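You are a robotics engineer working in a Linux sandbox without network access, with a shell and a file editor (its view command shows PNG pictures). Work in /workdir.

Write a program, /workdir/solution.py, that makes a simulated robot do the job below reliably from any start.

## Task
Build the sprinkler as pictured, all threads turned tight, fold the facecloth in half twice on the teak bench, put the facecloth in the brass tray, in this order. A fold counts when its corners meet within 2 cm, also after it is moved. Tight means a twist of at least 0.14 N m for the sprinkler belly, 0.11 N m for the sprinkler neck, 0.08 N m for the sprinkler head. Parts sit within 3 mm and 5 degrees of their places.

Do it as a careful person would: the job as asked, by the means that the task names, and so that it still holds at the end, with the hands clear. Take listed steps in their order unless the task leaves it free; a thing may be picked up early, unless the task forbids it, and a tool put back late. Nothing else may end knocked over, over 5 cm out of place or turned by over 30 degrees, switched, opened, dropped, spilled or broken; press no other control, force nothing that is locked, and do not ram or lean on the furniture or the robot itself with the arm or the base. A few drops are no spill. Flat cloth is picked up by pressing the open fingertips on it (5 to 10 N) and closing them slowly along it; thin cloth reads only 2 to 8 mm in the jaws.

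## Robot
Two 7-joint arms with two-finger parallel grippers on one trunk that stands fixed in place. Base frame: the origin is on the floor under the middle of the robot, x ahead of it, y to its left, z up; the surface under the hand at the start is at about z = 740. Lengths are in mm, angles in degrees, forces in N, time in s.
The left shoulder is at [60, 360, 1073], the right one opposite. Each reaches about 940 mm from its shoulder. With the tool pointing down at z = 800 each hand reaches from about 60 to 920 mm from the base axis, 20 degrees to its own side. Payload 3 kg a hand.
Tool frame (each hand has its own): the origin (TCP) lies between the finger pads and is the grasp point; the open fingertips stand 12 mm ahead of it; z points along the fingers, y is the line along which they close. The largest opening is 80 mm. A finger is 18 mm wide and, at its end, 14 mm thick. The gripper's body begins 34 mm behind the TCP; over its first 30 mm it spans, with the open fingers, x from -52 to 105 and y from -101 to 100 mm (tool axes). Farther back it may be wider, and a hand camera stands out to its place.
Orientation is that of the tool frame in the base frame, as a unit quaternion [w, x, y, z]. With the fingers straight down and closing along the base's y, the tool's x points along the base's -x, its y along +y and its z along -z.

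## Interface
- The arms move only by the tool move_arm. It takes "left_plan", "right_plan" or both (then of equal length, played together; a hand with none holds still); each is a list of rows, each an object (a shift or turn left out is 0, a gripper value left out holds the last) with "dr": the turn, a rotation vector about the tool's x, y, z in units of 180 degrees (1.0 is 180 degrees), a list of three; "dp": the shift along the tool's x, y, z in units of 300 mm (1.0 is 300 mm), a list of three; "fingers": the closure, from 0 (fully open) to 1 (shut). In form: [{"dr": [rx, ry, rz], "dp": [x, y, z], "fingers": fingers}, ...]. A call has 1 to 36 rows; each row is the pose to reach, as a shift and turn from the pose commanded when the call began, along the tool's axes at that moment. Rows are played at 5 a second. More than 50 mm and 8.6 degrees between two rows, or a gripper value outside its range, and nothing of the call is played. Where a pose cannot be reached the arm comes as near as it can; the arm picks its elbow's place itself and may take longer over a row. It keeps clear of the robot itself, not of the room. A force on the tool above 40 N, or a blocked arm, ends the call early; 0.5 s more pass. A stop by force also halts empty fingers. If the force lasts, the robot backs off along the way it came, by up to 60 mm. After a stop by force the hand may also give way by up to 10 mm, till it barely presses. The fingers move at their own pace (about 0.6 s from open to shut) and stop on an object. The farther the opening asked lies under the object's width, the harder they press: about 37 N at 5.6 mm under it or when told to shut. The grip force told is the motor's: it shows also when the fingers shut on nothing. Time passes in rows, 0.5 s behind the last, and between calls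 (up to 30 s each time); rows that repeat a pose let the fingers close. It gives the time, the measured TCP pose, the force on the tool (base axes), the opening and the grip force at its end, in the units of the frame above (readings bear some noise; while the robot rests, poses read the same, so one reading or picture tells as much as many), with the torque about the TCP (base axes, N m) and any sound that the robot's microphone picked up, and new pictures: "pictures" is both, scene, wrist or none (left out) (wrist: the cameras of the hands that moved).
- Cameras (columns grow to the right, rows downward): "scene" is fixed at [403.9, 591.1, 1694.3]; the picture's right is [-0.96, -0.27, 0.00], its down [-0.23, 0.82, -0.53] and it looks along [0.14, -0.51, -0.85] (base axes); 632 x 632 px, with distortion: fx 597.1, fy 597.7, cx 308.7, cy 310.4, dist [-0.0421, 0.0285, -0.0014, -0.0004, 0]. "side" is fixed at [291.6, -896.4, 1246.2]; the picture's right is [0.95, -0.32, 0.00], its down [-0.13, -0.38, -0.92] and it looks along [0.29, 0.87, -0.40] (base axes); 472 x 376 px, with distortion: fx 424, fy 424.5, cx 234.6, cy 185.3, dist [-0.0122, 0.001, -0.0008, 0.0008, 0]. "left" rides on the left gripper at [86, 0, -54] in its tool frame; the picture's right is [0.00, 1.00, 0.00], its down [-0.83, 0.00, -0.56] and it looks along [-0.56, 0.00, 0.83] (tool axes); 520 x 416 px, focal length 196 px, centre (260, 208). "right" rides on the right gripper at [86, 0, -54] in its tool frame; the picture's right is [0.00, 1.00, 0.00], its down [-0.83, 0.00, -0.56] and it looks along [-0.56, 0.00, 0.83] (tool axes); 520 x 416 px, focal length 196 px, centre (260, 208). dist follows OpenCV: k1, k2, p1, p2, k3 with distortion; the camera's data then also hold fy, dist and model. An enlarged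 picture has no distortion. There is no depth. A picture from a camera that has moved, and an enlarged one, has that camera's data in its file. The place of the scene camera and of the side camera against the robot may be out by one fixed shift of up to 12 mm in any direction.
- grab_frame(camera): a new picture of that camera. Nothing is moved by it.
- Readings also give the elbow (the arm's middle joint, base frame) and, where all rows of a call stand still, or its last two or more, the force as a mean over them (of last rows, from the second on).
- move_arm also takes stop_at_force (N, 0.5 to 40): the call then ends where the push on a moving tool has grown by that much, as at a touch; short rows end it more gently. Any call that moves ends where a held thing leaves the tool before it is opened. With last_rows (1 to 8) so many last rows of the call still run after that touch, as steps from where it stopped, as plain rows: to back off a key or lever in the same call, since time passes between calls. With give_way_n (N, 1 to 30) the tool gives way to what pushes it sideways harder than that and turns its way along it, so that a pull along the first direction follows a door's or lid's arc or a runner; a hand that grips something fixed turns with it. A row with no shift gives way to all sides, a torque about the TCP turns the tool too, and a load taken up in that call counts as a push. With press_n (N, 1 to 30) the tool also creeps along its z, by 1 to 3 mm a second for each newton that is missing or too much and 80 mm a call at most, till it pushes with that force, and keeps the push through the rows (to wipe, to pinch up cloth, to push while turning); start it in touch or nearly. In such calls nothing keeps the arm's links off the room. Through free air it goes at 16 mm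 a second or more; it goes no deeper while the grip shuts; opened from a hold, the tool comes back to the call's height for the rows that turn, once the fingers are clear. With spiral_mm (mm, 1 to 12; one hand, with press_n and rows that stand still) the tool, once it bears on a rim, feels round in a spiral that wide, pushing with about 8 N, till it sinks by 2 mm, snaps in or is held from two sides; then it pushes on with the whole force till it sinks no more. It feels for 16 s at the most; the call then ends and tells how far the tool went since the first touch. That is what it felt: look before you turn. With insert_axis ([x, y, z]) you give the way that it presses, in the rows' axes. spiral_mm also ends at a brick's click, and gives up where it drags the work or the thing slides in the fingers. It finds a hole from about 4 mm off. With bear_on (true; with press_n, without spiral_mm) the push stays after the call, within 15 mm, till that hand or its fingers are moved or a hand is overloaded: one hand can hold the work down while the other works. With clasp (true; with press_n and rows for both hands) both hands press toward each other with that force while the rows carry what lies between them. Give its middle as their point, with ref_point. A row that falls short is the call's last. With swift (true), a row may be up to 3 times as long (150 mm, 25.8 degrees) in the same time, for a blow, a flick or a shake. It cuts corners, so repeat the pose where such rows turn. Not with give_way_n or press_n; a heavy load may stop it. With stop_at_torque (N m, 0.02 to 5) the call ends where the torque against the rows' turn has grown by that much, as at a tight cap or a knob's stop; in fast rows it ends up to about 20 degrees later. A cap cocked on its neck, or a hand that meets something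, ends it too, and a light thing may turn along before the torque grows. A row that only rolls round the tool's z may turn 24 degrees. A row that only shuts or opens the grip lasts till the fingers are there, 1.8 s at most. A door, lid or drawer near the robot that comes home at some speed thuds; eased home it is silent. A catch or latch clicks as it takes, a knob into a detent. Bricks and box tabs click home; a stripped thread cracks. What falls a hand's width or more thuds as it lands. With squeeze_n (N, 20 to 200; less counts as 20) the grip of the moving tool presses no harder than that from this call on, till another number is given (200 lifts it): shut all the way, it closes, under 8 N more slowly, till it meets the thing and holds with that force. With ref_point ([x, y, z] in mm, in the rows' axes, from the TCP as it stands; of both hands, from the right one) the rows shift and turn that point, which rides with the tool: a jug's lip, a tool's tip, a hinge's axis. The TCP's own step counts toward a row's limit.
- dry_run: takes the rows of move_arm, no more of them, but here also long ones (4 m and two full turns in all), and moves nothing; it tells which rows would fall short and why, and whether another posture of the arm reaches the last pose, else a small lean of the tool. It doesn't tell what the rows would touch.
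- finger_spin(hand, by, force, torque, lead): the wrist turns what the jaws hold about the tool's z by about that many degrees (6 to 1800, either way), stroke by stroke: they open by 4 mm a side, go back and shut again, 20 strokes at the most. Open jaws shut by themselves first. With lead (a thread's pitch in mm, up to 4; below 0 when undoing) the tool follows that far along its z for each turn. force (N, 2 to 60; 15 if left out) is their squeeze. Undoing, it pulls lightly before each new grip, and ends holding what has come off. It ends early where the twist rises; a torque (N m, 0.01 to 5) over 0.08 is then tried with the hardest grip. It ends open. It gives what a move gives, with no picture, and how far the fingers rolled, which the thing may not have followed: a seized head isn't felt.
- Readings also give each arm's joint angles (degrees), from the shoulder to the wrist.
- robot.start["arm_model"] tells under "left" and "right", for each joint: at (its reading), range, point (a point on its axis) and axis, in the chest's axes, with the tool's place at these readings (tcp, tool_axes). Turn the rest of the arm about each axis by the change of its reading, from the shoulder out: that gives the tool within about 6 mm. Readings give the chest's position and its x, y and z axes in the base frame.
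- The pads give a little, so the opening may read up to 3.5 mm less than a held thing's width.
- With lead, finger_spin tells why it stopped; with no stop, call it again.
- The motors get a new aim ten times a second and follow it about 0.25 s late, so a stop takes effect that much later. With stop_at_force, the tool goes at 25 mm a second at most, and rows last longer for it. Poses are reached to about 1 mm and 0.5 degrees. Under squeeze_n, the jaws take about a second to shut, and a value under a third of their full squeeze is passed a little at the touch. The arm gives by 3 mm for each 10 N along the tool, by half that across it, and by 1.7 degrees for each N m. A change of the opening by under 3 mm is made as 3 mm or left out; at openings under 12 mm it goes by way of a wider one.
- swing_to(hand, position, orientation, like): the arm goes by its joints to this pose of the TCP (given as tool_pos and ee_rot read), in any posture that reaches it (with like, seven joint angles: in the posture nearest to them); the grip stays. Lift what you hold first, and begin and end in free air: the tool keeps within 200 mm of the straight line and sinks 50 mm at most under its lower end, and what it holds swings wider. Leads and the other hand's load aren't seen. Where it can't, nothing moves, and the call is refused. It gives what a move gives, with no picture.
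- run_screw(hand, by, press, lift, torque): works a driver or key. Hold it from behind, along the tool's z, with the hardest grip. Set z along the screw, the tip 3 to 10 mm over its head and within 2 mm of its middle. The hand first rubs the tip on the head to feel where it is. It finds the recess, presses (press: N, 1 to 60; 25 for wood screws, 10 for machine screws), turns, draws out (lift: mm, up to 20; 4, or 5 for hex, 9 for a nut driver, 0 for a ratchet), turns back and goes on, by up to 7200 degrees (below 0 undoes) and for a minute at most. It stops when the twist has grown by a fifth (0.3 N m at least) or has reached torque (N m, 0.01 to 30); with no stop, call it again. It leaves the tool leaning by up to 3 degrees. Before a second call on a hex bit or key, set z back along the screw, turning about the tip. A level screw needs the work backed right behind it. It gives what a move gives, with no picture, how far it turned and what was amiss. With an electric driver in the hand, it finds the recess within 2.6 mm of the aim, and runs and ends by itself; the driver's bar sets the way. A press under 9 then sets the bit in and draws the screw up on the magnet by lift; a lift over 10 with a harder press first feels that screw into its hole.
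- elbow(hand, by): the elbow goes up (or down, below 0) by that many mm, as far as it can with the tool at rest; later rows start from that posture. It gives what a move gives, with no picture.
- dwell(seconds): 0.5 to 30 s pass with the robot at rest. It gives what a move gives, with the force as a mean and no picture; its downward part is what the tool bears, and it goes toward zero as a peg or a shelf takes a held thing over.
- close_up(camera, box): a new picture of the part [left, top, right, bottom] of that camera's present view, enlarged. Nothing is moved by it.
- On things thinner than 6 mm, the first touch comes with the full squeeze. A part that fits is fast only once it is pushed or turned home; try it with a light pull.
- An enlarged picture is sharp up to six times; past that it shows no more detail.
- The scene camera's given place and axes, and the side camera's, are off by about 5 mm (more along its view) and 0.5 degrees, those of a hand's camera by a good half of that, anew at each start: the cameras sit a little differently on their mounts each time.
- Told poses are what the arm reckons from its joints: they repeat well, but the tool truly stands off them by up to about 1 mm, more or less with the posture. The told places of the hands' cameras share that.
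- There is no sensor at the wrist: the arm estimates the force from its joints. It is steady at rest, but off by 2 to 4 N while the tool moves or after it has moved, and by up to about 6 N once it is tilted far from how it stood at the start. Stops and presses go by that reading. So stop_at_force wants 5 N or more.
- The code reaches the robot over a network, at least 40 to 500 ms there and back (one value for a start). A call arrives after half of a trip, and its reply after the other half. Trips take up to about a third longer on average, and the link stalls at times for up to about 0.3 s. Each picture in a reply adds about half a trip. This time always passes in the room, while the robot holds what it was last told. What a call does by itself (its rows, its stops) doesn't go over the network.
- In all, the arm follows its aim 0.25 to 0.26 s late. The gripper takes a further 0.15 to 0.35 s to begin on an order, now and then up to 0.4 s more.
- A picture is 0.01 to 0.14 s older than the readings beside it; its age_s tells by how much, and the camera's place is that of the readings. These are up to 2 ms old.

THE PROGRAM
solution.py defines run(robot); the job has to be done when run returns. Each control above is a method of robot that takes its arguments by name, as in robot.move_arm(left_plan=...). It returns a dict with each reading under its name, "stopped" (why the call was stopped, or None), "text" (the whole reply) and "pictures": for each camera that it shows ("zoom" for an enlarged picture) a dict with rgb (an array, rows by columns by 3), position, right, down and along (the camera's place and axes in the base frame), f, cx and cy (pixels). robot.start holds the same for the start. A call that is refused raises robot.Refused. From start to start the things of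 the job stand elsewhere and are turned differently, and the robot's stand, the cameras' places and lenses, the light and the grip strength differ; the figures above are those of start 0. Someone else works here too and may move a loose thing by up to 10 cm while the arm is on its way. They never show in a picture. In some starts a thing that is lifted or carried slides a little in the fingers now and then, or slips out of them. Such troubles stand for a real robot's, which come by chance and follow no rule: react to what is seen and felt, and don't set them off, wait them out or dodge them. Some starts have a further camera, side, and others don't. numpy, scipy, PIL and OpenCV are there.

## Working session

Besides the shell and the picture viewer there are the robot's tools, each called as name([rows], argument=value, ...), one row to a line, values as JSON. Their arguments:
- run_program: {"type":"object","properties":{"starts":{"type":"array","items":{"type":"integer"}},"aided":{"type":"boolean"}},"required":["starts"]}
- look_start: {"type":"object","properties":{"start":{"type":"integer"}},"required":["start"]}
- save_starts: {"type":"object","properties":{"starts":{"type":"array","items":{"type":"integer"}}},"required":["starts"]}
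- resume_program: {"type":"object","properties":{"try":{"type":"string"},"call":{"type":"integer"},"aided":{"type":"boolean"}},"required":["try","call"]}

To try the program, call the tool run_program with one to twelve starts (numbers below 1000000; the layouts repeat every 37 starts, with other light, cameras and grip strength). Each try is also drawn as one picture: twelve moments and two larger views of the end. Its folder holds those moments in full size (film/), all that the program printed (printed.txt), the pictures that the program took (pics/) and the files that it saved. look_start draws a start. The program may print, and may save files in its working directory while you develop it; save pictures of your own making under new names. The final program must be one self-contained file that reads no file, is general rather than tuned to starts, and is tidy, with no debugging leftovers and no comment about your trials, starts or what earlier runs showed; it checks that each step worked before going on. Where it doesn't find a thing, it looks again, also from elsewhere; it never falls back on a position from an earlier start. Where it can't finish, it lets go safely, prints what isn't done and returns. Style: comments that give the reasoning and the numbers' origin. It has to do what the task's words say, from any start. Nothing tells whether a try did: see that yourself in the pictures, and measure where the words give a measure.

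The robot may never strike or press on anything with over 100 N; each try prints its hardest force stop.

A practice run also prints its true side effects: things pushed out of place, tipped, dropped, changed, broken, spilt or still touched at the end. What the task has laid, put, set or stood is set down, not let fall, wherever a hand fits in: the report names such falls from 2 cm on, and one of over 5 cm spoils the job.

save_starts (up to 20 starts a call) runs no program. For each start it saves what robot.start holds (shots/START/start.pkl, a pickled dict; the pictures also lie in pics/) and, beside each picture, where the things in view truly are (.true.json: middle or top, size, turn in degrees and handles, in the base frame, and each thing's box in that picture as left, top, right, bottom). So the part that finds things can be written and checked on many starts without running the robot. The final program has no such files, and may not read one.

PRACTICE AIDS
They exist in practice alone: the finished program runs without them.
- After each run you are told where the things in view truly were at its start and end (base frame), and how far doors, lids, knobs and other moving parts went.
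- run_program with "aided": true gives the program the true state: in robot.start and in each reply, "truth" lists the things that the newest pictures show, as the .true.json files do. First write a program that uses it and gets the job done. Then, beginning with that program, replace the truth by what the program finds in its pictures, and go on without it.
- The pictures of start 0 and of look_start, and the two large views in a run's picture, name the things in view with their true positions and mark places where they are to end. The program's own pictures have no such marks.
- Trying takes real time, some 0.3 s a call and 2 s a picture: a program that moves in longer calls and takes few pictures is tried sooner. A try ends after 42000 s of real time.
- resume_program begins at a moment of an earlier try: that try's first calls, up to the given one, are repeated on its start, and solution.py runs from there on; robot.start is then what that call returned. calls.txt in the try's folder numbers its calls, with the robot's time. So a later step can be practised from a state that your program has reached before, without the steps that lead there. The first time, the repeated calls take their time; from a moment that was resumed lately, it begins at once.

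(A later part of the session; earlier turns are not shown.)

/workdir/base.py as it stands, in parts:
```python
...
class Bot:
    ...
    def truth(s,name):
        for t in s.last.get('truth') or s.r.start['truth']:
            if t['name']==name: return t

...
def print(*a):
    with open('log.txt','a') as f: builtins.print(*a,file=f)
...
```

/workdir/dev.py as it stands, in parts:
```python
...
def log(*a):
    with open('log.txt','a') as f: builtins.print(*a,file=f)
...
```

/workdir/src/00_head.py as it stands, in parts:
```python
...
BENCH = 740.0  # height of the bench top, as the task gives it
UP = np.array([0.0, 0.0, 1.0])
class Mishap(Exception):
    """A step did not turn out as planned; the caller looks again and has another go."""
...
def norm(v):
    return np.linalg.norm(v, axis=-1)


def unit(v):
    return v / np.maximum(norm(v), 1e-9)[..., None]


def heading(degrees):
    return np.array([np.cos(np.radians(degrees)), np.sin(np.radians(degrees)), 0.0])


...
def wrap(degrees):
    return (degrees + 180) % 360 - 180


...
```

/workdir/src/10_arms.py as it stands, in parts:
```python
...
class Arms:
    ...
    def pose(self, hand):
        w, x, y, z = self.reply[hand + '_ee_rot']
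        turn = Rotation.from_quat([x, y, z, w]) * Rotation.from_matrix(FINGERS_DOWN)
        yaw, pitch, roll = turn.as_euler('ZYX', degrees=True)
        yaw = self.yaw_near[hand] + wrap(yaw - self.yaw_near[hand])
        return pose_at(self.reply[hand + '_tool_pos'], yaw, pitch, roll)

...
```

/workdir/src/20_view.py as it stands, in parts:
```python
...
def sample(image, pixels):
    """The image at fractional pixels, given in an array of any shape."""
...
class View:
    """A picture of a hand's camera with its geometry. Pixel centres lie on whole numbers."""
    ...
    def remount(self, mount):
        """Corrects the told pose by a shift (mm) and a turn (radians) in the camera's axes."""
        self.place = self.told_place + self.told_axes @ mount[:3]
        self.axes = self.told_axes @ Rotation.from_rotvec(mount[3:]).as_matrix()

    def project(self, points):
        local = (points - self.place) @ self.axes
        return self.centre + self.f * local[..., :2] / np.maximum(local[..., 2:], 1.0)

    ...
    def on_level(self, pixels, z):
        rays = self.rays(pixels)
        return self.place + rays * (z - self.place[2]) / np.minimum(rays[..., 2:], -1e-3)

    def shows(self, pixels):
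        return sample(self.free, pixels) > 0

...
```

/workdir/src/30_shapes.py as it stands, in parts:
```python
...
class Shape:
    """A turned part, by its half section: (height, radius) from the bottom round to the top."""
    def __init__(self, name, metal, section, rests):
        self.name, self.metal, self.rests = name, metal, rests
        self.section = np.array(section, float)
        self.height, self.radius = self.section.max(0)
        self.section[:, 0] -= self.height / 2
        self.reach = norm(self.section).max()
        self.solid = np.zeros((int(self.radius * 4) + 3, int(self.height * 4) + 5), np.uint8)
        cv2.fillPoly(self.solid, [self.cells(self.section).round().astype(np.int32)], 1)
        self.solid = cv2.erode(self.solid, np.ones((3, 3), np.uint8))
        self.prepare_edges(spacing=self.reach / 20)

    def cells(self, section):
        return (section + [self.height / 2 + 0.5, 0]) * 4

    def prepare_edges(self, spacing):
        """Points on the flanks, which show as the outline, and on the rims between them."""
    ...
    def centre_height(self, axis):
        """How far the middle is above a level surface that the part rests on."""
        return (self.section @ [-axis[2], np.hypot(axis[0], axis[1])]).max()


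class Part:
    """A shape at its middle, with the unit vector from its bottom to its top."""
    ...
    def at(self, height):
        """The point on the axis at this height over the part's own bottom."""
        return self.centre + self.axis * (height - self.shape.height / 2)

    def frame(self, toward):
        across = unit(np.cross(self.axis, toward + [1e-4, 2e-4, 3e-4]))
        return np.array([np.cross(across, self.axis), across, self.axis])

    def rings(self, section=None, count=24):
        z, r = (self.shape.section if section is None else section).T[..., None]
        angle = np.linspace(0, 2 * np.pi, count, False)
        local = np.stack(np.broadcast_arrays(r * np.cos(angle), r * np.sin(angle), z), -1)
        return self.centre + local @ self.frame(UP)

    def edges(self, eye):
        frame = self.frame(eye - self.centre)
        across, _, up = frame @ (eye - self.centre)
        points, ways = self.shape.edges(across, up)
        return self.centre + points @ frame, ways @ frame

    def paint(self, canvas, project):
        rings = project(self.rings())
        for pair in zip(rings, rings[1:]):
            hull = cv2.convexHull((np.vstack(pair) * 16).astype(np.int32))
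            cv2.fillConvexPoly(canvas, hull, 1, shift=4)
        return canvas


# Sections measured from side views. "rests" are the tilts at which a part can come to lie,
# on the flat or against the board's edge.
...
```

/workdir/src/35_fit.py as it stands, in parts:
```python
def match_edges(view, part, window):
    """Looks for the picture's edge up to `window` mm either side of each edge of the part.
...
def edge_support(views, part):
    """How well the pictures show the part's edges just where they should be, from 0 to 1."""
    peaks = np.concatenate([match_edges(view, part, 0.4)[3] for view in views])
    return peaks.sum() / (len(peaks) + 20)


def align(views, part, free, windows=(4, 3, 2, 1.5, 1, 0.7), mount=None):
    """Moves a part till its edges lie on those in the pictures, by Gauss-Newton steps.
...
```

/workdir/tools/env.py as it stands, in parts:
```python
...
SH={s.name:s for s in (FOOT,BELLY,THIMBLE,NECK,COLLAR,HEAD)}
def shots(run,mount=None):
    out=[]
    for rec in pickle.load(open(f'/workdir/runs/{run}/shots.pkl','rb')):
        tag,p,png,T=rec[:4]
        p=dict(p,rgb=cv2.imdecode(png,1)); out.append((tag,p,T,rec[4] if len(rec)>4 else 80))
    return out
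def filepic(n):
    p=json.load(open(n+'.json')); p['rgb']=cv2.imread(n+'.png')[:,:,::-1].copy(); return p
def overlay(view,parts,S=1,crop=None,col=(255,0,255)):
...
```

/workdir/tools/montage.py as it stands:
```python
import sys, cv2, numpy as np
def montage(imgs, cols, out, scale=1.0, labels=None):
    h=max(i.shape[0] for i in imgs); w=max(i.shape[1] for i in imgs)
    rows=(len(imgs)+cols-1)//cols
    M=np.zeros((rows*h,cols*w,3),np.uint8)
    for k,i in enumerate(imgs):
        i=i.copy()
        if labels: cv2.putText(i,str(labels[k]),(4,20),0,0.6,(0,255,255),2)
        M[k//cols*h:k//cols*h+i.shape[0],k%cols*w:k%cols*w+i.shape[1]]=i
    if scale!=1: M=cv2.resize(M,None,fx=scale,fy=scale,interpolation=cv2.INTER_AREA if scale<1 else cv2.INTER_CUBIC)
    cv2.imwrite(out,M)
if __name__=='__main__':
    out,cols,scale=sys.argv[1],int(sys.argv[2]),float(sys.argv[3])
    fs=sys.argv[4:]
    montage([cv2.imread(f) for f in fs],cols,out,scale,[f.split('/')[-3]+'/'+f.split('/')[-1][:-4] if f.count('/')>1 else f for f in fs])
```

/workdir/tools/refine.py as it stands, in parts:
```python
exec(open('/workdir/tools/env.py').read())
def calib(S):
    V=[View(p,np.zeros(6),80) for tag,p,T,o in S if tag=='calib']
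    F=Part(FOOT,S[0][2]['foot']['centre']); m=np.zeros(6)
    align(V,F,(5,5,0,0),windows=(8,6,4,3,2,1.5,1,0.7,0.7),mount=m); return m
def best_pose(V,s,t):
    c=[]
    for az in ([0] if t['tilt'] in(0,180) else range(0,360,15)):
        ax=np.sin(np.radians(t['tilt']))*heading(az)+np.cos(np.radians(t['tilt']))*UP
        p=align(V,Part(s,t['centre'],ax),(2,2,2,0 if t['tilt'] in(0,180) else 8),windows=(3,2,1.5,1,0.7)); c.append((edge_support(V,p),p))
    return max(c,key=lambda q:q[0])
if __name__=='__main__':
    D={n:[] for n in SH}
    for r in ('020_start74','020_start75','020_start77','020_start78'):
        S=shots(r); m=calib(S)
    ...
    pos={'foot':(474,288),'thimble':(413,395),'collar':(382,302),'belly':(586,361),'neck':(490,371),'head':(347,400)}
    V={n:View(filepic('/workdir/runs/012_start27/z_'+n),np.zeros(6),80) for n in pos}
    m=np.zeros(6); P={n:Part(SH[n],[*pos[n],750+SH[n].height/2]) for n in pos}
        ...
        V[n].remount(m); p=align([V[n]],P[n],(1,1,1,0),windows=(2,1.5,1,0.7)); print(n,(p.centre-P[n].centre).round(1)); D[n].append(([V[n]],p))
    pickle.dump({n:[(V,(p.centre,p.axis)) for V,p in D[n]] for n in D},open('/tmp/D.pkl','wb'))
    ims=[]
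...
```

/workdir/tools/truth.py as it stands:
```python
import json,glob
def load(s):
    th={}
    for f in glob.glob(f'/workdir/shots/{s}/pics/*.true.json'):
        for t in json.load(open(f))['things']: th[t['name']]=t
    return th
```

View /workdir/v/a.png

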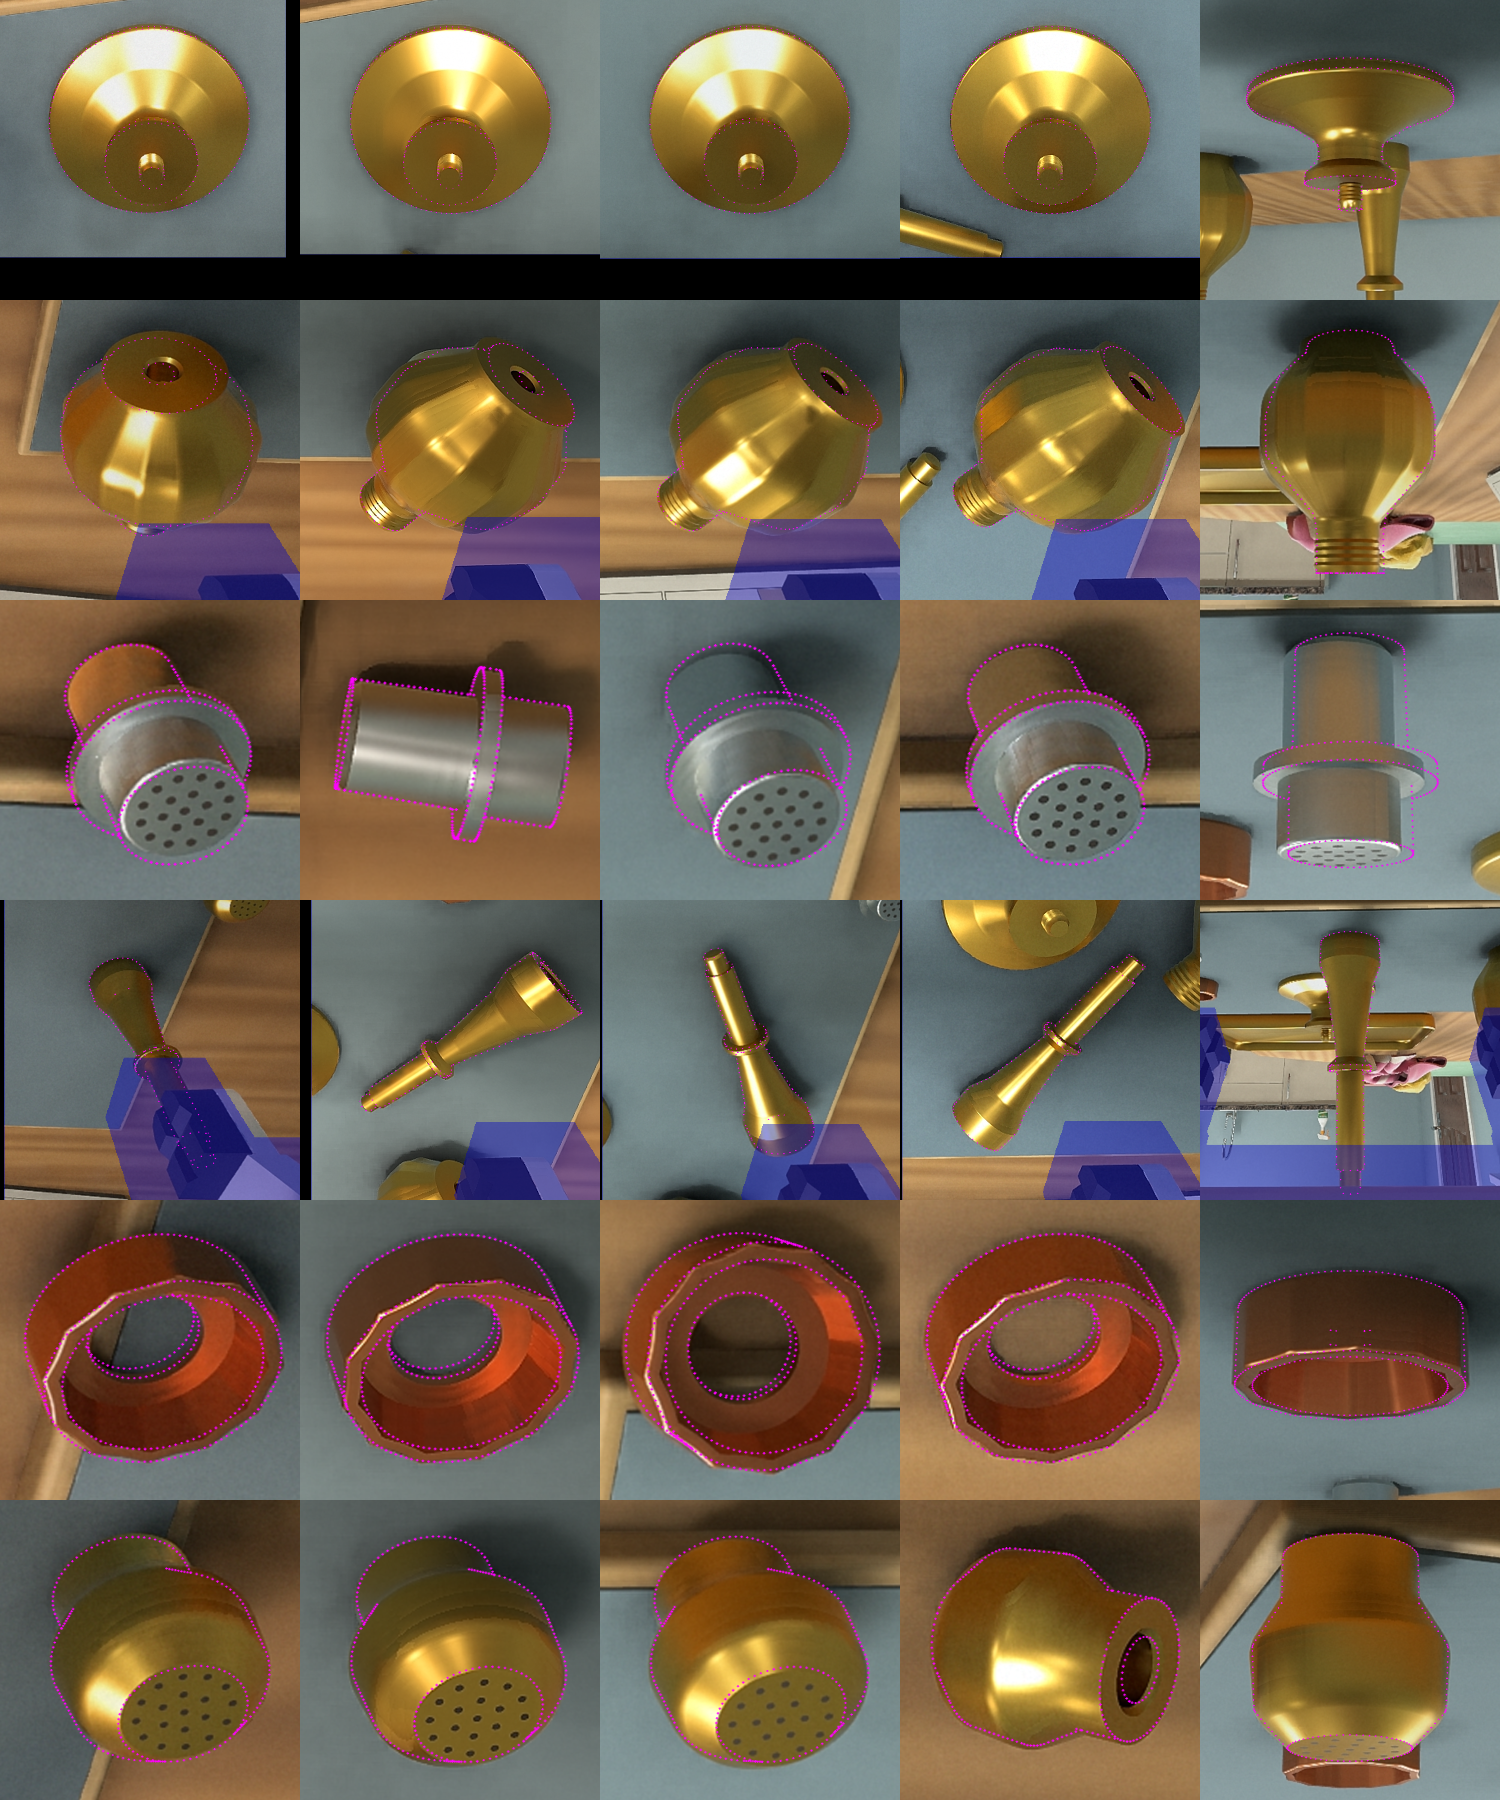

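```bash
cd /workdir; cat > tools/bundle.py <<'E'
exec(open('/workdir/tools/env.py').read())
D=pickle.load(open('/tmp/D.pkl','rb')) if False else None
exec(open('/workdir/tools/refine.py').read().split("if __name__")[0].split('\n',1)[1])
SEC={
'foot':[(0,0),(0,36),(3,36),(9,22),(17,11),(22,10.5),(27,15),(30,15),(30,3.8),(37,3.8),(38,3),(38,0)],
'belly':[(9,0),(9,4.3),(0,4.3),(0,15),(4,16),(14,24),(24,28),(37,27),(47,21),(56,10.5),(62,9.5),(72,10),(72,7.2),(55,7.2),(55,0)],
'thimble':[(0,0),(0,6),(1,6.6),(14,6.6),(14,10),(16,10),(16,7),(23.5,7),(24,6.5),(24,0)],
'neck':[(22,0),(22,10.3),(0,10.3),(0,15.5),(12,15.5),(22,12),(58,6),(61,9.5),(63,9.5),(63,5.8),(100,5.8),(100,4),(108,4),(108,0)],
'collar':[(0,7),(0,14.5),(10,14.5),(10,12.3),(2,11),(2,7),(0,7)],
'head':[(9,0),(9,4.3),(0,4.3),(0,9.3),(7,9.3),(13,13),(21,12.5),(26,8),(26,0)]}
H={'foot':38,'belly':72,'thimble':24,'neck':108,'collar':10,'head':26}
def mk(n,sec):
    s=Shape(n,'x',sec,[0]); s.section=np.array(sec,float)-[H[n]/2,0]; s.height=H[n]; s.prepare_edges(s.reach/30); return s
SEC={n:np.array(v,float) for n,v in SEC.items()}; SEC0={n:v.copy() for n,v in SEC.items()}
items=[]; mounts=[]; 
for k,r in enumerate(('020_start74','020_start75','020_start77','020_start78')):
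    S=shots(r); m=calib(S); mounts.append(m)
    for n in SH:
        tg=n if n!='foot' else 'calib'
        V=[View(p,m,80) for tag,p,T,o in S if tag==tg]; t=[T for tag,p,T,o in S if tag==tg][0][n]
        e,p=best_pose(V,mk(n,SEC[n]),t); items.append([k,n,V,p.centre,p.axis,np.array(t['centre']),t['tilt']])
pos={'foot':(474,288),'thimble':(413,395),'collar':(382,302),'belly':(586,361),'neck':(490,371),'head':(347,400)}
m=np.array([-.55,2.07,-5.75,0,0,0]); mounts.append(m)
for n in pos:
    c=np.array([*pos[n],750+H[n]/2]); items.append([4,n,[View(filepic('/workdir/runs/012_start27/z_'+n),m,80)],c.copy(),UP,c,0])
off={}; N=0
for n in SEC: off[n]=N; N+=2*len(SEC[n])
om=N; N+=6*len(mounts); op=N; N+=5*len(items)
for window in (3,2,2,1.5,1.5,1,1,1,0.7,0.7,0.5,0.5):
    A=np.zeros((N,N)); b=np.zeros(N); shapes={n:mk(n,SEC[n]) for n in SEC}
    def prior(i,sig,val): A[i,i]+=1/sig**2; b[i]-=val/sig**2
    for n in SEC:
        for j,(z,r) in enumerate(SEC0[n]):
            prior(off[n]+2*j,0.001 if z in(0,H[n]) else 1.0,SEC[n][j,0]-z); prior(off[n]+2*j+1,0.001 if r==0 else 1.0,SEC[n][j,1]-r)
    for k,m in enumerate(mounts):
        for j in range(6): prior(om+6*k+j,[3,3,4,.005,.005,.005][j],m[j])
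    for q,(k,n,V,c,ax,tc,tt) in enumerate(items):
        part=Part(shapes[n],c,ax); sw=part.frame(UP)[:2]
        for j in range(3): prior(op+5*q+j,0.7,c[j]-tc[j])
        for j in(3,4): prior(op+5*q+j,1e-5 if tt==0 else 0.05,0)
        for view in V:
            view.remount(mounts[k])
            points,normals,found,clear=match_edges(view,part,window)
            scale=view.scale(c); miss=((found-view.project(points))*normals).sum(1)/scale
            across=np.c_[normals,-((found-view.centre)*normals).sum(1)/view.f]; local=(points-view.place)@view.axes
            across*=(view.f/scale/local[:,2])[:,None]; pull=across@view.axes.T
            J=np.zeros((len(points),N))
            J[:,op+5*q:op+5*q+5]=np.c_[pull,np.cross(points-c,pull)@sw.T]; J[:,om+6*k:om+6*k+6]=np.c_[-across,-np.cross(local,across)]
            z=(points-c)@ax; rad=points-c-z[:,None]*ax; r=norm(rad); rad=unit(rad)
            sec=shapes[n].section; a=sec[:-1]; d=np.diff(sec,axis=0); zr=np.c_[z,r]
            t=np.clip(((zr[:,None]-a)*d).sum(2)/np.maximum((d*d).sum(1),1e-9),0,1); j=norm(zr[:,None]-a-t[...,None]*d).argmin(1); i=np.arange(len(j)); t=t[i,j]
            for jj,w in((j,1-t),(j+1,t)):
                J[i,off[n]+2*jj]+=w*(pull@ax); J[i,off[n]+2*jj+1]+=w*(pull*rad).sum(1)
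            w=clear**2/(1+(miss/(0.5*window))**2)/window**2*0.5
            A+=J.T@(J*w[:,None]); b+=J.T@(miss*w)
    x=np.linalg.solve(A,b)
    for n in SEC: SEC[n]+=x[off[n]:off[n]+2*len(SEC[n])].reshape(-1,2)
    for k in range(len(mounts)): mounts[k]=mounts[k]+x[om+6*k:om+6*k+6]
    for q,it in enumerate(items):
        s=x[op+5*q:op+5*q+5]; it[3]=it[3]+s[:3]; it[4]=Rotation.from_rotvec(s[3:]@Part(FOOT,it[3],it[4]).frame(UP)[:2]).apply(it[4])
for n in SEC: print(n,[tuple(v) for v in SEC[n].round(1).tolist()])
for m in mounts: print(m[:3].round(1),np.degrees(m[3:]).round(2))
ims=[]
for n in SH:
    print(n,[((it[3]-it[5]).round(1).tolist(),round(float(edge_support(it[2],Part(mk(n,SEC[n]),it[3],it[4]))),2)) for it in items if it[1]==n])
for n in ('belly','thimble','head','collar'):
    for it in items:
        if it[1]==n and it[0] in(1,3,4): ims.append(overlay(it[2][0],[Part(mk(n,SEC[n]),it[3],it[4])],S=2,crop=330))
montage(ims,6,'/workdir/v/a.png',0.8)
E
python3 tools/bundle.py
```

```text
foot [(-0.0, -0.0), (-0.0, 34.8), (3.8, 35.7), (9.2, 22.1), (16.8, 10.8), (22.1, 10.4), (27.5, 13.9), (30.5, 15.0), (30.0, 3.9), (36.9, 3.9), (38.0, 2.9), (38.0, -0.0)]
belly [(9.0, 0.0), (9.0, 4.3), (-0.0, 5.4), (0.0, 17.0), (3.7, 16.5), (14.5, 25.2), (23.5, 29.1), (37.3, 28.3), (47.6, 22.0), (56.3, 10.5), (62.0, 10.0), (72.0, 9.5), (72.0, 7.2), (55.0, 7.2), (55.0, 0.0)]
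thimble [(0.0, -0.0), (0.0, 5.4), (0.8, 6.5), (14.0, 6.5), (14.1, 8.5), (16.0, 9.9), (16.0, 7.1), (23.8, 6.7), (24.0, 6.4), (24.0, 0.0)]
neck [(22.0, 0.0), (22.0, 10.3), (-0.0, 11.5), (-0.0, 15.8), (12.0, 15.7), (22.2, 11.4), (58.1, 5.8), (60.4, 10.4), (62.9, 10.3), (63.0, 6.1), (100.0, 5.9), (100.0, 4.4), (108.0, 4.1), (108.0, -0.0)]
collar [(0.0, 7.0), (0.0, 14.6), (10.0, 14.3), (10.0, 12.5), (2.0, 11.0), (3.1, 7.1), (-0.0, 7.0)]
head [(9.0, 0.0), (9.0, 4.3), (0.0, 4.7), (-0.0, 9.5), (6.9, 9.3), (13.0, 13.3), (21.3, 12.4), (26.0, 8.0), (26.0, -0.0)]
[-5.2 -1.   2.9] [-0.06 -0.36  0.18]
[ 2.2 -1.5 -3.1] [ 0.29  0.15 -0.13]
[-2.1 -0.7  3.6] [ 0.04  0.09 -0.23]
[-0.8 -1.2  3.1] [ 0.1   0.09 -0.12]
[ 0.7  2.1 -5.7] [-0.1   0.05  0.12]
foot [([-0.8, 0.3, 0.2], 0.66), ([-0.4, 0.1, 0.5], 0.68), ([-0.9, 0.4, 0.1], 0.68), ([-0.5, -0.6, 0.5], 0.69), ([-1.2, -0.1, -0.3], 0.58)]
belly [([-0.0, 0.6, -0.7], 0.54), ([-0.1, -0.4, -0.5], 0.55), ([0.1, 0.5, -0.7], 0.55), ([-0.1, 0.0, -0.1], 0.63), ([-0.6, -0.4, -0.2], 0.57)]
thimble [([-0.4, -0.2, 0.1], 0.63), ([-0.4, 0.0, -0.1], 0.5), ([-0.3, -0.0, 0.5], 0.5), ([0.1, -0.7, 0.1], 0.61), ([-0.6, -0.1, 0.1], 0.5)]
neck [([-0.8, -0.2, -0.2], 0.61), ([0.1, -0.2, 0.3], 0.64), ([0.1, -0.3, 0.1], 0.63), ([0.4, -0.2, 0.2], 0.63), ([-0.1, -0.2, -0.0], 0.57)]
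collar [([-0.2, 0.8, -0.1], 0.65), ([0.2, -0.7, -0.3], 0.66), ([-0.5, -0.1, 0.1], 0.64), ([-0.4, -0.6, 0.4], 0.61), ([-0.5, 0.4, 0.1], 0.58)]
head [([-1.0, 0.3, 0.9], 0.6), ([-0.8, -0.5, 0.1], 0.62), ([-0.4, 0.4, -0.1], 0.64), ([-0.7, -0.5, -0.9], 0.58), ([-0.5, 0.2, 0.2], 0.65)]
```

View /workdir/v/a.png

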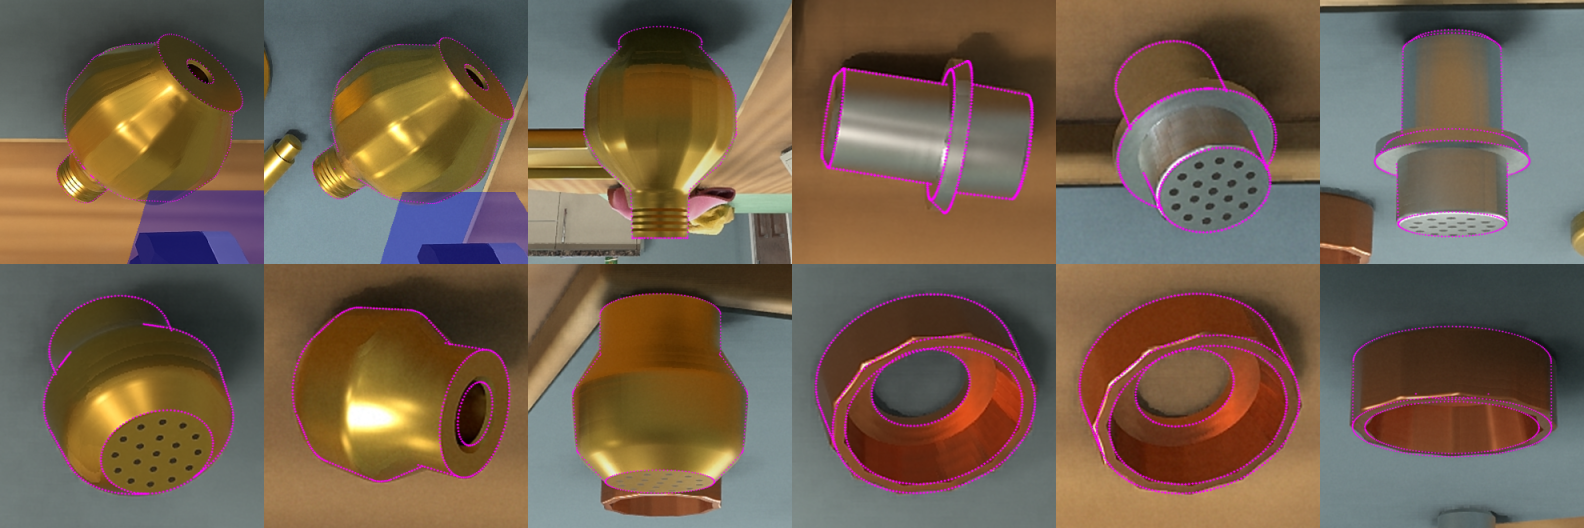

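```bash
cd /workdir; python3 - <<'E'
s=open('src/30_shapes.py').read()
i=s.index('# Sections measured')
s=s[:i]+'''# Sections measured from pictures. "rests" are the tilts at which a part can come to lie,
# on the flat or against the board's edge.
FOOT = Shape('foot', 'brass', [
    (0, 0), (0, 35), (3.8, 35.7), (9.2, 22.1), (16.8, 10.8), (22.1, 10.4), (27.5, 14.2), (30.2, 15),
    (30.2, 3.9), (37, 3.9), (38, 2.9), (38, 0)], rests=[0])
BELLY = Shape('belly', 'brass', [
    (9, 0), (9, 4.3), (0, 5.4), (0, 17), (3.7, 16.5), (14.5, 25.2), (23.5, 29), (37.3, 28.3),
    (47.6, 22), (56.3, 10.5), (62, 10), (72, 9.5), (72, 7.2), (55, 7.2), (55, 0)],
    rests=[0, 70, 99, 125])
THIMBLE = Shape('thimble', 'steel', [
    (0, 0), (0, 5.4), (0.8, 6.5), (14, 6.5), (14, 9.9), (16, 9.9), (16, 7), (24, 6.6), (24, 0)],
    rests=[0, 76, 110, 180])
NECK = Shape('neck', 'brass', [
    (22, 0), (22, 10.3), (0, 11.5), (0, 15.8), (12, 15.7), (22.2, 11.4), (58.1, 5.8), (60.4, 10.3),
    (63, 10.3), (63, 6), (100, 6), (100, 4.2), (108, 4.1), (108, 0)], rests=[0, 94])
COLLAR = Shape('collar', 'copper', [
    (3, 7), (0, 7), (0, 14.6), (10, 14.3), (10, 12.5), (3, 11), (3, 7)],
    rests=[0, 33, 90, 147, 180])
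HEAD = Shape('head', 'brass', [
    (9, 0), (9, 4.3), (0, 4.7), (0, 9.5), (6.9, 9.3), (13, 13.3), (21.3, 12.4), (26, 8), (26, 0)],
    rests=[0, 75, 94, 134, 180])
'''
open('src/30_shapes.py','w').write(s)
E
cat > /tmp/a.py <<'E'
exec(open('/workdir/tools/env.py').read())
import truth
np.set_printoptions(precision=2,suppress=True,linewidth=200)
for st in (74,75,77,78,80,82,85,86,87,89,90,109):
    T=truth.load(st%37); v=View(filepic(f'/workdir/runs/020_start{st}/pics/002_left'),np.zeros(6),80)
    b=np.array(T['sprinkler board']['centre']); t=np.array(T['brass tray']['centre']); x0=T['teak bench']['top'][0]-390; yw=T['teak bench']['top'][1]+647
    def col(c,r=(60,60),z=745):
        P=np.array([[c[0]+a,c[1]+b_,z] for a in np.linspace(-r[0],r[0],15) for b_ in np.linspace(-r[1],r[1],15)])
        px=v.project(P); h=np.c_[sample(v.hue,px),sample(v.light,px)][v.shows(px)]
        return np.median(h,0) if len(h) else np.zeros(3)
    teak=col(b+[0,250,0],(120,80))
    L=np.array(T['sprinkler leaflet']['centre'])
    print(st,teak,'tk2',col(t+[0,-160,0],(100,20))-teak,'board',col(b,(120,90))-teak,'tray',col(t)-teak,'floor',col([x0-30,0],(20,100))-teak,'wall',col([b[0],yw+40],(100,20))-teak,'leaf',col(L+[-60,0,0],(10,150),800)-teak)
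E
python3 /tmp/a.py
```

```text
74 [ 0.32 -0.46  4.53] tk2 [-0.05  0.08  0.56] board [-0.41  0.47  0.32] tray [-0.26 -0.06  0.93] floor [0.09 0.31 0.06] wall [-0.41  0.44  0.31] leaf [-0.29  0.37  0.68]
75 [ 0.31 -0.47  4.48] tk2 [-0.    0.04  0.51] board [-0.39  0.45  0.41] tray [-0.05 -0.43  0.72] floor [0.15 0.28 0.25] wall [-0.37  0.42  0.45] leaf [-0.24  0.35  0.93]
77 [ 0.28 -0.45  4.76] tk2 [-0.03  0.06  0.44] board [-0.41  0.46  0.33] tray [-0.28  0.08  0.81] floor [ 0.14  0.28 -0.09] wall [-0.39  0.43  0.15] leaf [-0.27  0.37  0.67]
78 [ 0.25 -0.39  4.95] tk2 [-0.    0.03  0.04] board [-0.4   0.44  0.14] tray [-0.15 -0.39  0.52] floor [-0.01  0.34  0.04] wall [-0.37  0.38 -0.41] leaf [-0.26  0.34  0.55]
80 [ 0.25 -0.41  4.72] tk2 [0.   0.04 0.14] board [-0.4   0.46  0.32] tray [-0.06 -0.4   0.57] floor [-0.02  0.39  0.17] wall [-0.38  0.43  0.08] leaf [-0.25  0.35  0.68]
82 [ 0.3  -0.43  4.63] tk2 [-0.03  0.07  0.53] board [-0.41  0.44  0.3 ] tray [-0.05 -0.43  0.52] floor [-0.1   0.41  0.4 ] wall [-0.38  0.42  0.12] leaf [-0.26  0.35  0.64]
85 [ 0.29 -0.45  4.44] tk2 [-0.02  0.06  0.54] board [-0.4   0.44  0.4 ] tray [-0.03 -0.43  0.66] floor [-0.08  0.37  0.52] wall [-0.37  0.42  0.31] leaf [-0.24  0.34  0.75]
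86 [ 0.29 -0.44  4.77] tk2 [-0.03  0.05  0.3 ] board [-0.41  0.45  0.2 ] tray [-0.05 -0.42  0.39] floor [-0.06  0.36  0.26] wall [-0.38  0.41 -0.14] leaf [-0.26  0.34  0.53]
87 [ 0.33 -0.47  4.66] tk2 [-0.02  0.04  0.56] board [-0.39  0.45  0.43] tray [-0.19 -0.41  0.77] floor [-0.12  0.36  0.61] wall [-0.37  0.42  0.42] leaf [-0.32  0.36  0.89]
89 [ 0.24 -0.42  4.4 ] tk2 [-0.02  0.06  0.64] board [-0.41  0.45  0.33] tray [-0.06 -0.38  0.73] floor [-0.09  0.38  0.52] wall [-0.39  0.43  0.18] leaf [-0.26  0.35  0.71]
90 [ 0.23 -0.4   4.35] tk2 [-0.01  0.03  0.43] board [-0.38  0.42  0.3 ] tray [-0.06 -0.4   0.64] floor [-0.02  0.35  0.29] wall [-0.39  0.42  0.12] leaf [-0.25  0.34  0.68]
109 [ 0.3  -0.46  4.41] tk2 [-0.02  0.07  0.61] board [-0.4   0.45  0.35] tray [-0.05 -0.43  0.82] floor [0.1  0.29 0.14] wall [-0.39  0.44  0.41] leaf [-0.27  0.36  0.77]
```

```bash
cd /workdir; cat > src/40_bench.py <<'E'


# ---------------------------------------------------------------- the bench and what stands on it
# Hues as log(red / green) and log(blue / green). The teak's own is measured in each picture,
# and the others count from it, which takes out the colour of the light.
TEAK_HUE = np.array([0.29, -0.44])
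BOARD_HUE = np.array([-0.40, 0.45])
PAPER_HUE = np.array([-0.26, 0.35])
BOARD_TOP, TRAY_FLOOR, TRAY_RIM = BENCH + 10, BENCH + 4, BENCH + 18
BOARD_SIZE, TRAY_SIZE = (300, 220), (280, 210)
BENCH_LENGTH = 1295.0
LEAFLET_WIDTH = 420.0
LEAFLET_SECTION = np.array([(0, 0), (134, 265), (193, 0)], float)  # depth and height of the easel


def likeness(hue, wanted, spread=0.11):
    return np.exp(-0.5 * (norm(hue - wanted) / spread) ** 2)


def commonest(hues, guess):
    """The peak of these hues that lies nearest to a guess."""
    for reach in (0.2, 0.12, 0.08):
        near = hues[norm(hues - guess) < reach]
        guess = np.median(near, axis=0) if len(near) > 50 else guess
    return guess


def tint(view):
    """The picture's hues, counted from the teak's."""
    return view.hue - commonest(view.hue[::4, ::4].reshape(-1, 2), TEAK_HUE)


class Oblong:
    """A level rectangle."""

    def __init__(self, centre, yaw, size):
        self.centre, self.yaw, self.half = np.array(centre, float), yaw, np.array(size) / 2
        self.axes = np.array([heading(yaw), heading(yaw + 90)])

    def local(self, points):
        return (points - self.centre) @ self.axes.T

    def outside(self, points):
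        """How far points lie outside, seen from above; below 0 they are inside."""
        return (np.abs(self.local(points)) - self.half).max(-1)

    def corners(self, margin=0.0):
        signs = np.array([(-1, -1), (1, -1), (1, 1), (-1, 1)])
        return self.centre + signs * (self.half + margin) @ self.axes


class Chart:
    """A level grid; rows run along x and columns along y."""

    def __init__(self, low, high, step):
        self.step = step
        self.x, self.y = (np.arange(low[k], high[k], step) for k in (0, 1))

    def points(self, z):
        return np.stack(np.broadcast_arrays(self.x[:, None], self.y, z), -1)

    def draw(self, views, measure, z):
        """A measure of the pictures, as the mean over those that show each cell; else 0."""
        total, count = 0.0, 0.0
        for view in views:
            pixels = view.project(self.points(z))
            shown = view.shows(pixels)
            total = total + shown * sample(np.float32(measure(view)), pixels)
            count = count + shown
        return np.float32(total / np.maximum(count, 1))

    def find_oblong(self, views, measure, size, z, yaws):
        """Where the measure is high inside such a rectangle and low round it; and how clearly."""
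        drawn = self.draw(views, measure, z)
        reach = self.step * int(np.hypot(*size) / 2 / self.step + 8)
        around = Chart([-reach] * 2, [reach + 1] * 2, self.step).points(0.0)
        best = (None, -1.0)
        for yaw in yaws:
            outside = Oblong((0, 0, 0), yaw, size).outside(around)
            kernel = np.float32(-outside * np.exp(-0.5 * (outside / 6) ** 2))
            score = cv2.filter2D(drawn, -1, kernel / np.abs(kernel).sum(),
                                 borderType=cv2.BORDER_CONSTANT)
            i, j = np.unravel_index(score.argmax(), score.shape)
            if score[i, j] > best[1]:
                best = (Oblong((self.x[i], self.y[j], z), yaw, size), score[i, j])
        return best


def find_outline(name, views, measure, size, z, least=0.3):
    """Finds a rectangular thing anywhere before the robot: first roughly, then to 1.5 mm."""
    rough, _ = Chart((150, -500), (1000, 700), 5.0).find_oblong(
        views, measure, size, z, np.arange(-36, 37, 3))
    reach = max(size) / 2 + 70
    fine, clear = Chart(rough.centre - reach, rough.centre + reach, 1.5).find_oblong(
        views, measure, size, z, rough.yaw + np.arange(-3, 3.1, 0.75))
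    if clear < least:
        raise Mishap(f'the {name} was not seen')
    return fine


def teak_measure(view):
    return likeness(tint(view), 0)


def find_tray(views):
    def measure(view):
        # The brass shows yellow or, where it mirrors a lamp, white; but never bluish and dim.
        hue = tint(view)
        return 1 - 2 * np.maximum(likeness(hue, 0), likeness(hue, BOARD_HUE))
    return find_outline('tray', views, measure, TRAY_SIZE, TRAY_RIM - 4)


class Layout:
    """Where the bench ends, and where the board, the tray and the leaflet are."""

    def __init__(self, views):
        def showing(hue):
            return lambda view: likeness(tint(view), hue) - teak_measure(view)

        self.board = find_outline('board', views, showing(BOARD_HUE),
                                  np.array(BOARD_SIZE) - 6, BOARD_TOP)  # less its bare edge
        self.board.half += 3
        self.tray = find_tray(views)
        # The leaflet leans back, so only the strip along its foot lies where the chart puts it.
        self.leaflet = find_outline('leaflet', views, showing(PAPER_HUE), (30, LEAFLET_WIDTH),
                                    BENCH + 5, least=0.15)
        # The bench stands square to the robot, with a wall at its left end.
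        chart = Chart((150, self.board.centre[1] - 400), (800, self.board.centre[1] + 700), 2.0)
        teak = chart.draw(views, lambda view: 2 * teak_measure(view) - 1, BENCH)
        rise = ndimage.gaussian_filter1d(teak.mean(1), 2, order=1)
        self.front = chart.x[(rise * (chart.x < self.board.centre[0] - 120)).argmax()]
        fall = ndimage.gaussian_filter1d(teak[chart.x > self.front].mean(0), 3, order=1)
        self.wall = chart.y[(fall * (chart.y > self.board.centre[1] + 200)).argmin()]

    def floor(self, points):
        """The height of the surface under these points."""
        return np.where(self.board.outside(points) < 0, BOARD_TOP, BENCH)
E
cat > /tmp/a.py <<'E'
exec(open('/workdir/tools/env.py').read())
import truth
np.set_printoptions(precision=1,suppress=True,linewidth=200)
for st in (74,75,77,78,80,82,85,86,87,89,90,109):
    T=truth.load(st%37); v=View(filepic(f'/workdir/runs/020_start{st}/pics/002_left'),np.zeros(6),80)
    t0=time.time()
    try: L=Layout([v])
    except Mishap as e: print(st,e); continue
    def d(o,n): t=T[n]; return (o.centre-t['centre'])[:2],round(wrap(o.yaw-t['yaw']-90),1)
    lf=T['sprinkler leaflet']
    print(st,d(L.board,'sprinkler board'),d(L.tray,'brass tray'),L.leaflet.local(np.array(lf['centre'])),round(L.leaflet.yaw-lf['yaw']-90),L.front-T['teak bench']['top'][0]+390,L.wall-T['teak bench']['top'][1]-647,round(time.time()-t0,1))
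E
python3 /tmp/a.py
```

```text
74 (array([1.5, 8. ]), np.float64(0.0)) (array([1., 8.]), np.float64(0.8)) [ 82.3 -24.4] 0 -11.0 18.0 0.6
75 (array([ 4.5, -4. ]), np.float64(-0.8)) (array([ 4.5, -2.5]), np.float64(-0.2)) [ 554. -406.] 9 -5.0 -3.0 0.5
77 (array([2. , 0.5]), np.float64(-0.2)) (array([-0.5, -3.5]), np.float64(0.8)) [ 546.2 -355.9] -5 -9.0 9.5 0.6
78 (array([ 1.5, -0.5]), np.float64(0.5)) (array([ 1.5, -5.5]), np.float64(0.2)) [ 552.4 -329.8] -7 -9.0 9.5 0.5
80 (array([4. , 3.5]), np.float64(0.0)) (array([7. , 1.5]), np.float64(0.0)) [ 553.5 -344.5] -2 -7.0 13.5 0.5
82 (array([0.5, 3. ]), np.float64(0.2)) (array([-0.5,  3. ]), np.float64(0.2)) [ 544.5 -378. ] -7 -9.0 9.0 0.5
85 (array([1. , 0.5]), np.float64(0.0)) (array([1.5, 3. ]), np.float64(-0.2)) [ 572.  -351.5] 1 -9.0 6.5 0.5
86 (array([2.5, 3.5]), np.float64(0.0)) (array([-1.,  6.]), np.float64(0.8)) [ 559.  -455.7] 7 -5.0 11.5 0.5
87 (array([-2.5,  2. ]), np.float64(-0.2)) (array([-2.5, -5.5]), np.float64(-0.8)) [ 550.5 -390.5] 4 -13.0 13.0 0.5
89 (array([-0.5,  2. ]), np.float64(0.0)) (array([-0.5,  0. ]), np.float64(0.0)) [ 518.5 -356. ] 2 -11.0 10.0 0.5
90 (array([3., 1.]), np.float64(0.0)) (array([1.5, 4.5]), np.float64(-0.2)) [ 551.4 -214.8] 9 -5.0 -4.0 0.5
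109 (array([-4.,  2.]), np.float64(0.0)) (array([-2.5,  3.5]), np.float64(-0.2)) [ 532. -360.] -5 -13.0 8.0 0.5
```

```bash
cd /workdir; python3 - <<'E'
s=open('src/40_bench.py').read()
s=s.replace("def find_outline(name, views, measure, size, z, least=0.3):","def find_outline(name, views, measure, size, z, beyond=150.0, least=0.3):")
s=s.replace("Chart((150, -500), (1000, 700), 5.0)","Chart((beyond, -500), (1000, 700), 5.0)")
s=s.replace("BENCH + 5, least=0.15)","BENCH + 5, beyond=self.board.centre[0] + 160, least=0.15)")
open('src/40_bench.py','w').write(s)
E
cat > src/45_search.py <<'E'


# ---------------------------------------------------------------- finding the parts
def oddness(view, layout):
    """1 where a pixel is unlike the board or bench behind it, -1 where like it, 0 where unsure."""
    pixels = np.dstack(np.meshgrid(*(np.arange(n, dtype=np.float32) for n in view.free.shape[::-1])))
    ground = view.on_level(pixels, BENCH)
    off_board = layout.board.outside(view.on_level(pixels, BOARD_TOP))
    known = ((view.free > 0) & (ground[..., 0] > layout.front + 3) & (ground[..., 1] < layout.wall - 5)
             & (layout.tray.outside(view.on_level(pixels, TRAY_RIM - 8)) > 8)
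             & (layout.leaflet.local(ground)[..., 0] < -layout.leaflet.half[0] - 3))
    teak = commonest(view.hue[known & (off_board > 8)][::7], TEAK_HUE)
    board = commonest(view.hue[known & (off_board < -8)][::7], teak + BOARD_HUE)
    # Along the board's edge the ground may be any blend of the two.
    blend = np.clip((view.hue - teak) @ (board - teak) / norm(board - teak) ** 2, 0, 1)
    blend = np.where(np.abs(off_board + 2) < 7, blend, off_board < 0)
    unlike = norm(view.hue - teak - blend[..., None] * (board - teak)) / 0.1
    # Steel mirrors the ground's hue, but it glints, and the ground is smooth.
    fine = view.light - cv2.GaussianBlur(view.light, (0, 0), 3 * view.scale(ground.mean((0, 1))))
    unlike = np.hypot(unlike, np.abs(fine) / 0.12 * (np.abs(off_board + 2) > 7))
    return np.float32(known * np.tanh(unlike ** 2 - 1))


class Search:
    """Looks for the parts in a set of pictures taken from different sides."""

    def __init__(self, views, layout):
        self.views, self.layout = views, layout
        self.odd = [oddness(view, layout) for view in views]

    def explain(self, part):
        """What a part that was found covers is no sign of another."""
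        for view, odd in zip(self.views, self.odd):
            cover = part.paint(np.zeros(odd.shape, np.uint8), view.project)
            rim = int(2.5 * view.scale(part.centre))
            odd[cv2.dilate(cover, np.ones((3, 3), np.uint8), iterations=rim) > 0] = 0

    def score(self, points):
        """The mean oddness where the pictures show these clouds of points."""
        return np.mean([sample(odd, view.project(points)).mean(-1)
                        for view, odd in zip(self.views, self.odd)], axis=0)

    def guesses(self, shape, centre, reach, count):
        """For the likeliest places, the likeliest headings at each tilt that the shape rests at."""
        chart = Chart(centre - reach, centre + reach, max(shape.reach / 8, 2.5))
        spots = np.vstack([chart.points(z).reshape(-1, 3) for z in (BENCH, BOARD_TOP)])
        off_board = self.layout.board.outside(spots)
        spots = spots[np.where(spots[:, 2] == BENCH, off_board > -8, off_board < 8)]
        core = np.maximum(*(self.score(spots[:, None] + Part(shape, UP * z).rings(
            np.array([[0, shape.radius / 2]]), 8)[0]) for z in (8, shape.radius)))
        spots = spots[np.argsort(-core)[:1200]]
        poses = [[Part(shape, UP * shape.centre_height(axis), axis) for axis in
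                  unit(np.sin(tilt) * np.array([heading(a) for a in range(0, 360, 18)])
                       + np.cos(tilt) * UP)[:20 if np.sin(tilt) > 0.01 else 1]]
                 for tilt in np.radians(shape.rests)]
        scores = [np.array([self.score(spots[:, None] + pose.skin()) for pose in tilted])
                  for tilted in poses]
        best = np.vstack(scores).max(0)
        for _ in range(count):
            place = spots[best.argmax()]
            near = norm((spots - place)[:, :2]) < max(shape.reach / 3, 8)
            for tilted, table in zip(poses, scores):
                table = np.where(near, table, -1)
                for k in np.argsort(-table.max(1))[:3]:
                    if table[k].max() > best.max() - 0.3:
                        yield Part(shape, spots[table[k].argmax()] + tilted[k].centre, tilted[k].axis)
            best[norm((spots - place)[:, :2]) < shape.reach * 1.3] = -1
            if best.max() < 0.1:
                return

    def refine(self, guess):
        """The part fitted from a guess, and how sure the fit is, from 0 to 1."""
        standing = guess.tilt in (0, 180)
        part = align(self.views, guess, (3, 3, 3, 0.5 if standing else 10))
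        filled = max(self.score(part.skin()), 0.05)
        return part, edge_support(self.views, part) * filled ** 0.25

    def find(self, shape, centre, reach, count=1):
        fits = [self.refine(guess) for guess in self.guesses(shape, centre, reach, count)]
        self.fits = fits
        return max(fits, key=lambda fit: fit[1])
E
python3 - <<'E'
s=open('/workdir/src/30_shapes.py').read()
s=s.replace('''    def edges(self, eye):
        frame''','''    def skin(self):
        """Points spread just under the outer surface."""
        return self.rings(self.shape.lining, 8).reshape(-1, 3)

    def edges(self, eye):
        frame''')
s=s.replace('''        self.prepare_edges(spacing=self.reach / 20)
''','''        self.prepare_edges(spacing=self.reach / 20)
        levels = np.linspace(1.5, self.height - 1.5, int(self.height / self.reach * 4) + 1)
        widths = [np.flatnonzero(self.solid[:, int(4 * z + 2)]).max() / 4 for z in levels]
        self.lining = np.c_[levels - self.height / 2, np.array(widths) - 1]
''')
open('/workdir/src/30_shapes.py','w').write(s)
E
cat > /tmp/a.py <<'E'
exec(open('/workdir/tools/refine.py').read().split("if __name__")[0])
np.set_printoptions(precision=1,suppress=True,linewidth=200)
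ims=[]
for r in ('020_start74','020_start75','020_start77','020_start78'):
    S=shots(r); m=calib(S); T=S[-1][2]
    L=Layout([View(p,m,80) for tag,p,_,o in S if tag in('first','wide0','wide1')])
    lf=T['leaflet']; print(r,L.leaflet.local(np.array(lf['centre'])),round(L.leaflet.yaw-lf['yaw']-90),L.front-T['bench']['top'][0]+390,L.wall-T['bench']['top'][1]-647,L.board.centre-T['board']['centre'],L.tray.centre-T['tray']['centre'])
    V=[View(p,m,80) for tag,p,_,o in S if tag[:4]=='tile']
    ch=Chart(L.board.centre-[240,220,0],L.board.centre+[200,220,0],1.0)
    O={id(v):oddness(v,L) for v in V}
    for k in(0,4):
        ims.append(cv2.cvtColor(np.uint8(127+127*ch.draw(V[k:k+4],lambda v:O[id(v)],752)),cv2.COLOR_GRAY2BGR))
montage(ims,4,'/workdir/v/a.png',0.85)
E
python3 /tmp/a.py
```

```text
020_start74 [82.1 -6.7] 0 -9.0 6.0 [1.5 0.  5. ] [2.5 1.5 5. ]
020_start75 [83.6 -3.5] 0 -9.0 2.5 [ 1.  -0.5  5. ] [3.  0.5 5. ]
020_start77 [84.1 -1. ] 0 -9.0 4.0 [ 0.5 -1.   5. ] [-0.5 -1.5  5. ]
020_start78 [84.7  2.2] 0 -9.0 3.0 [0. 0. 5.] [ 1.5 -0.5  5. ]
```

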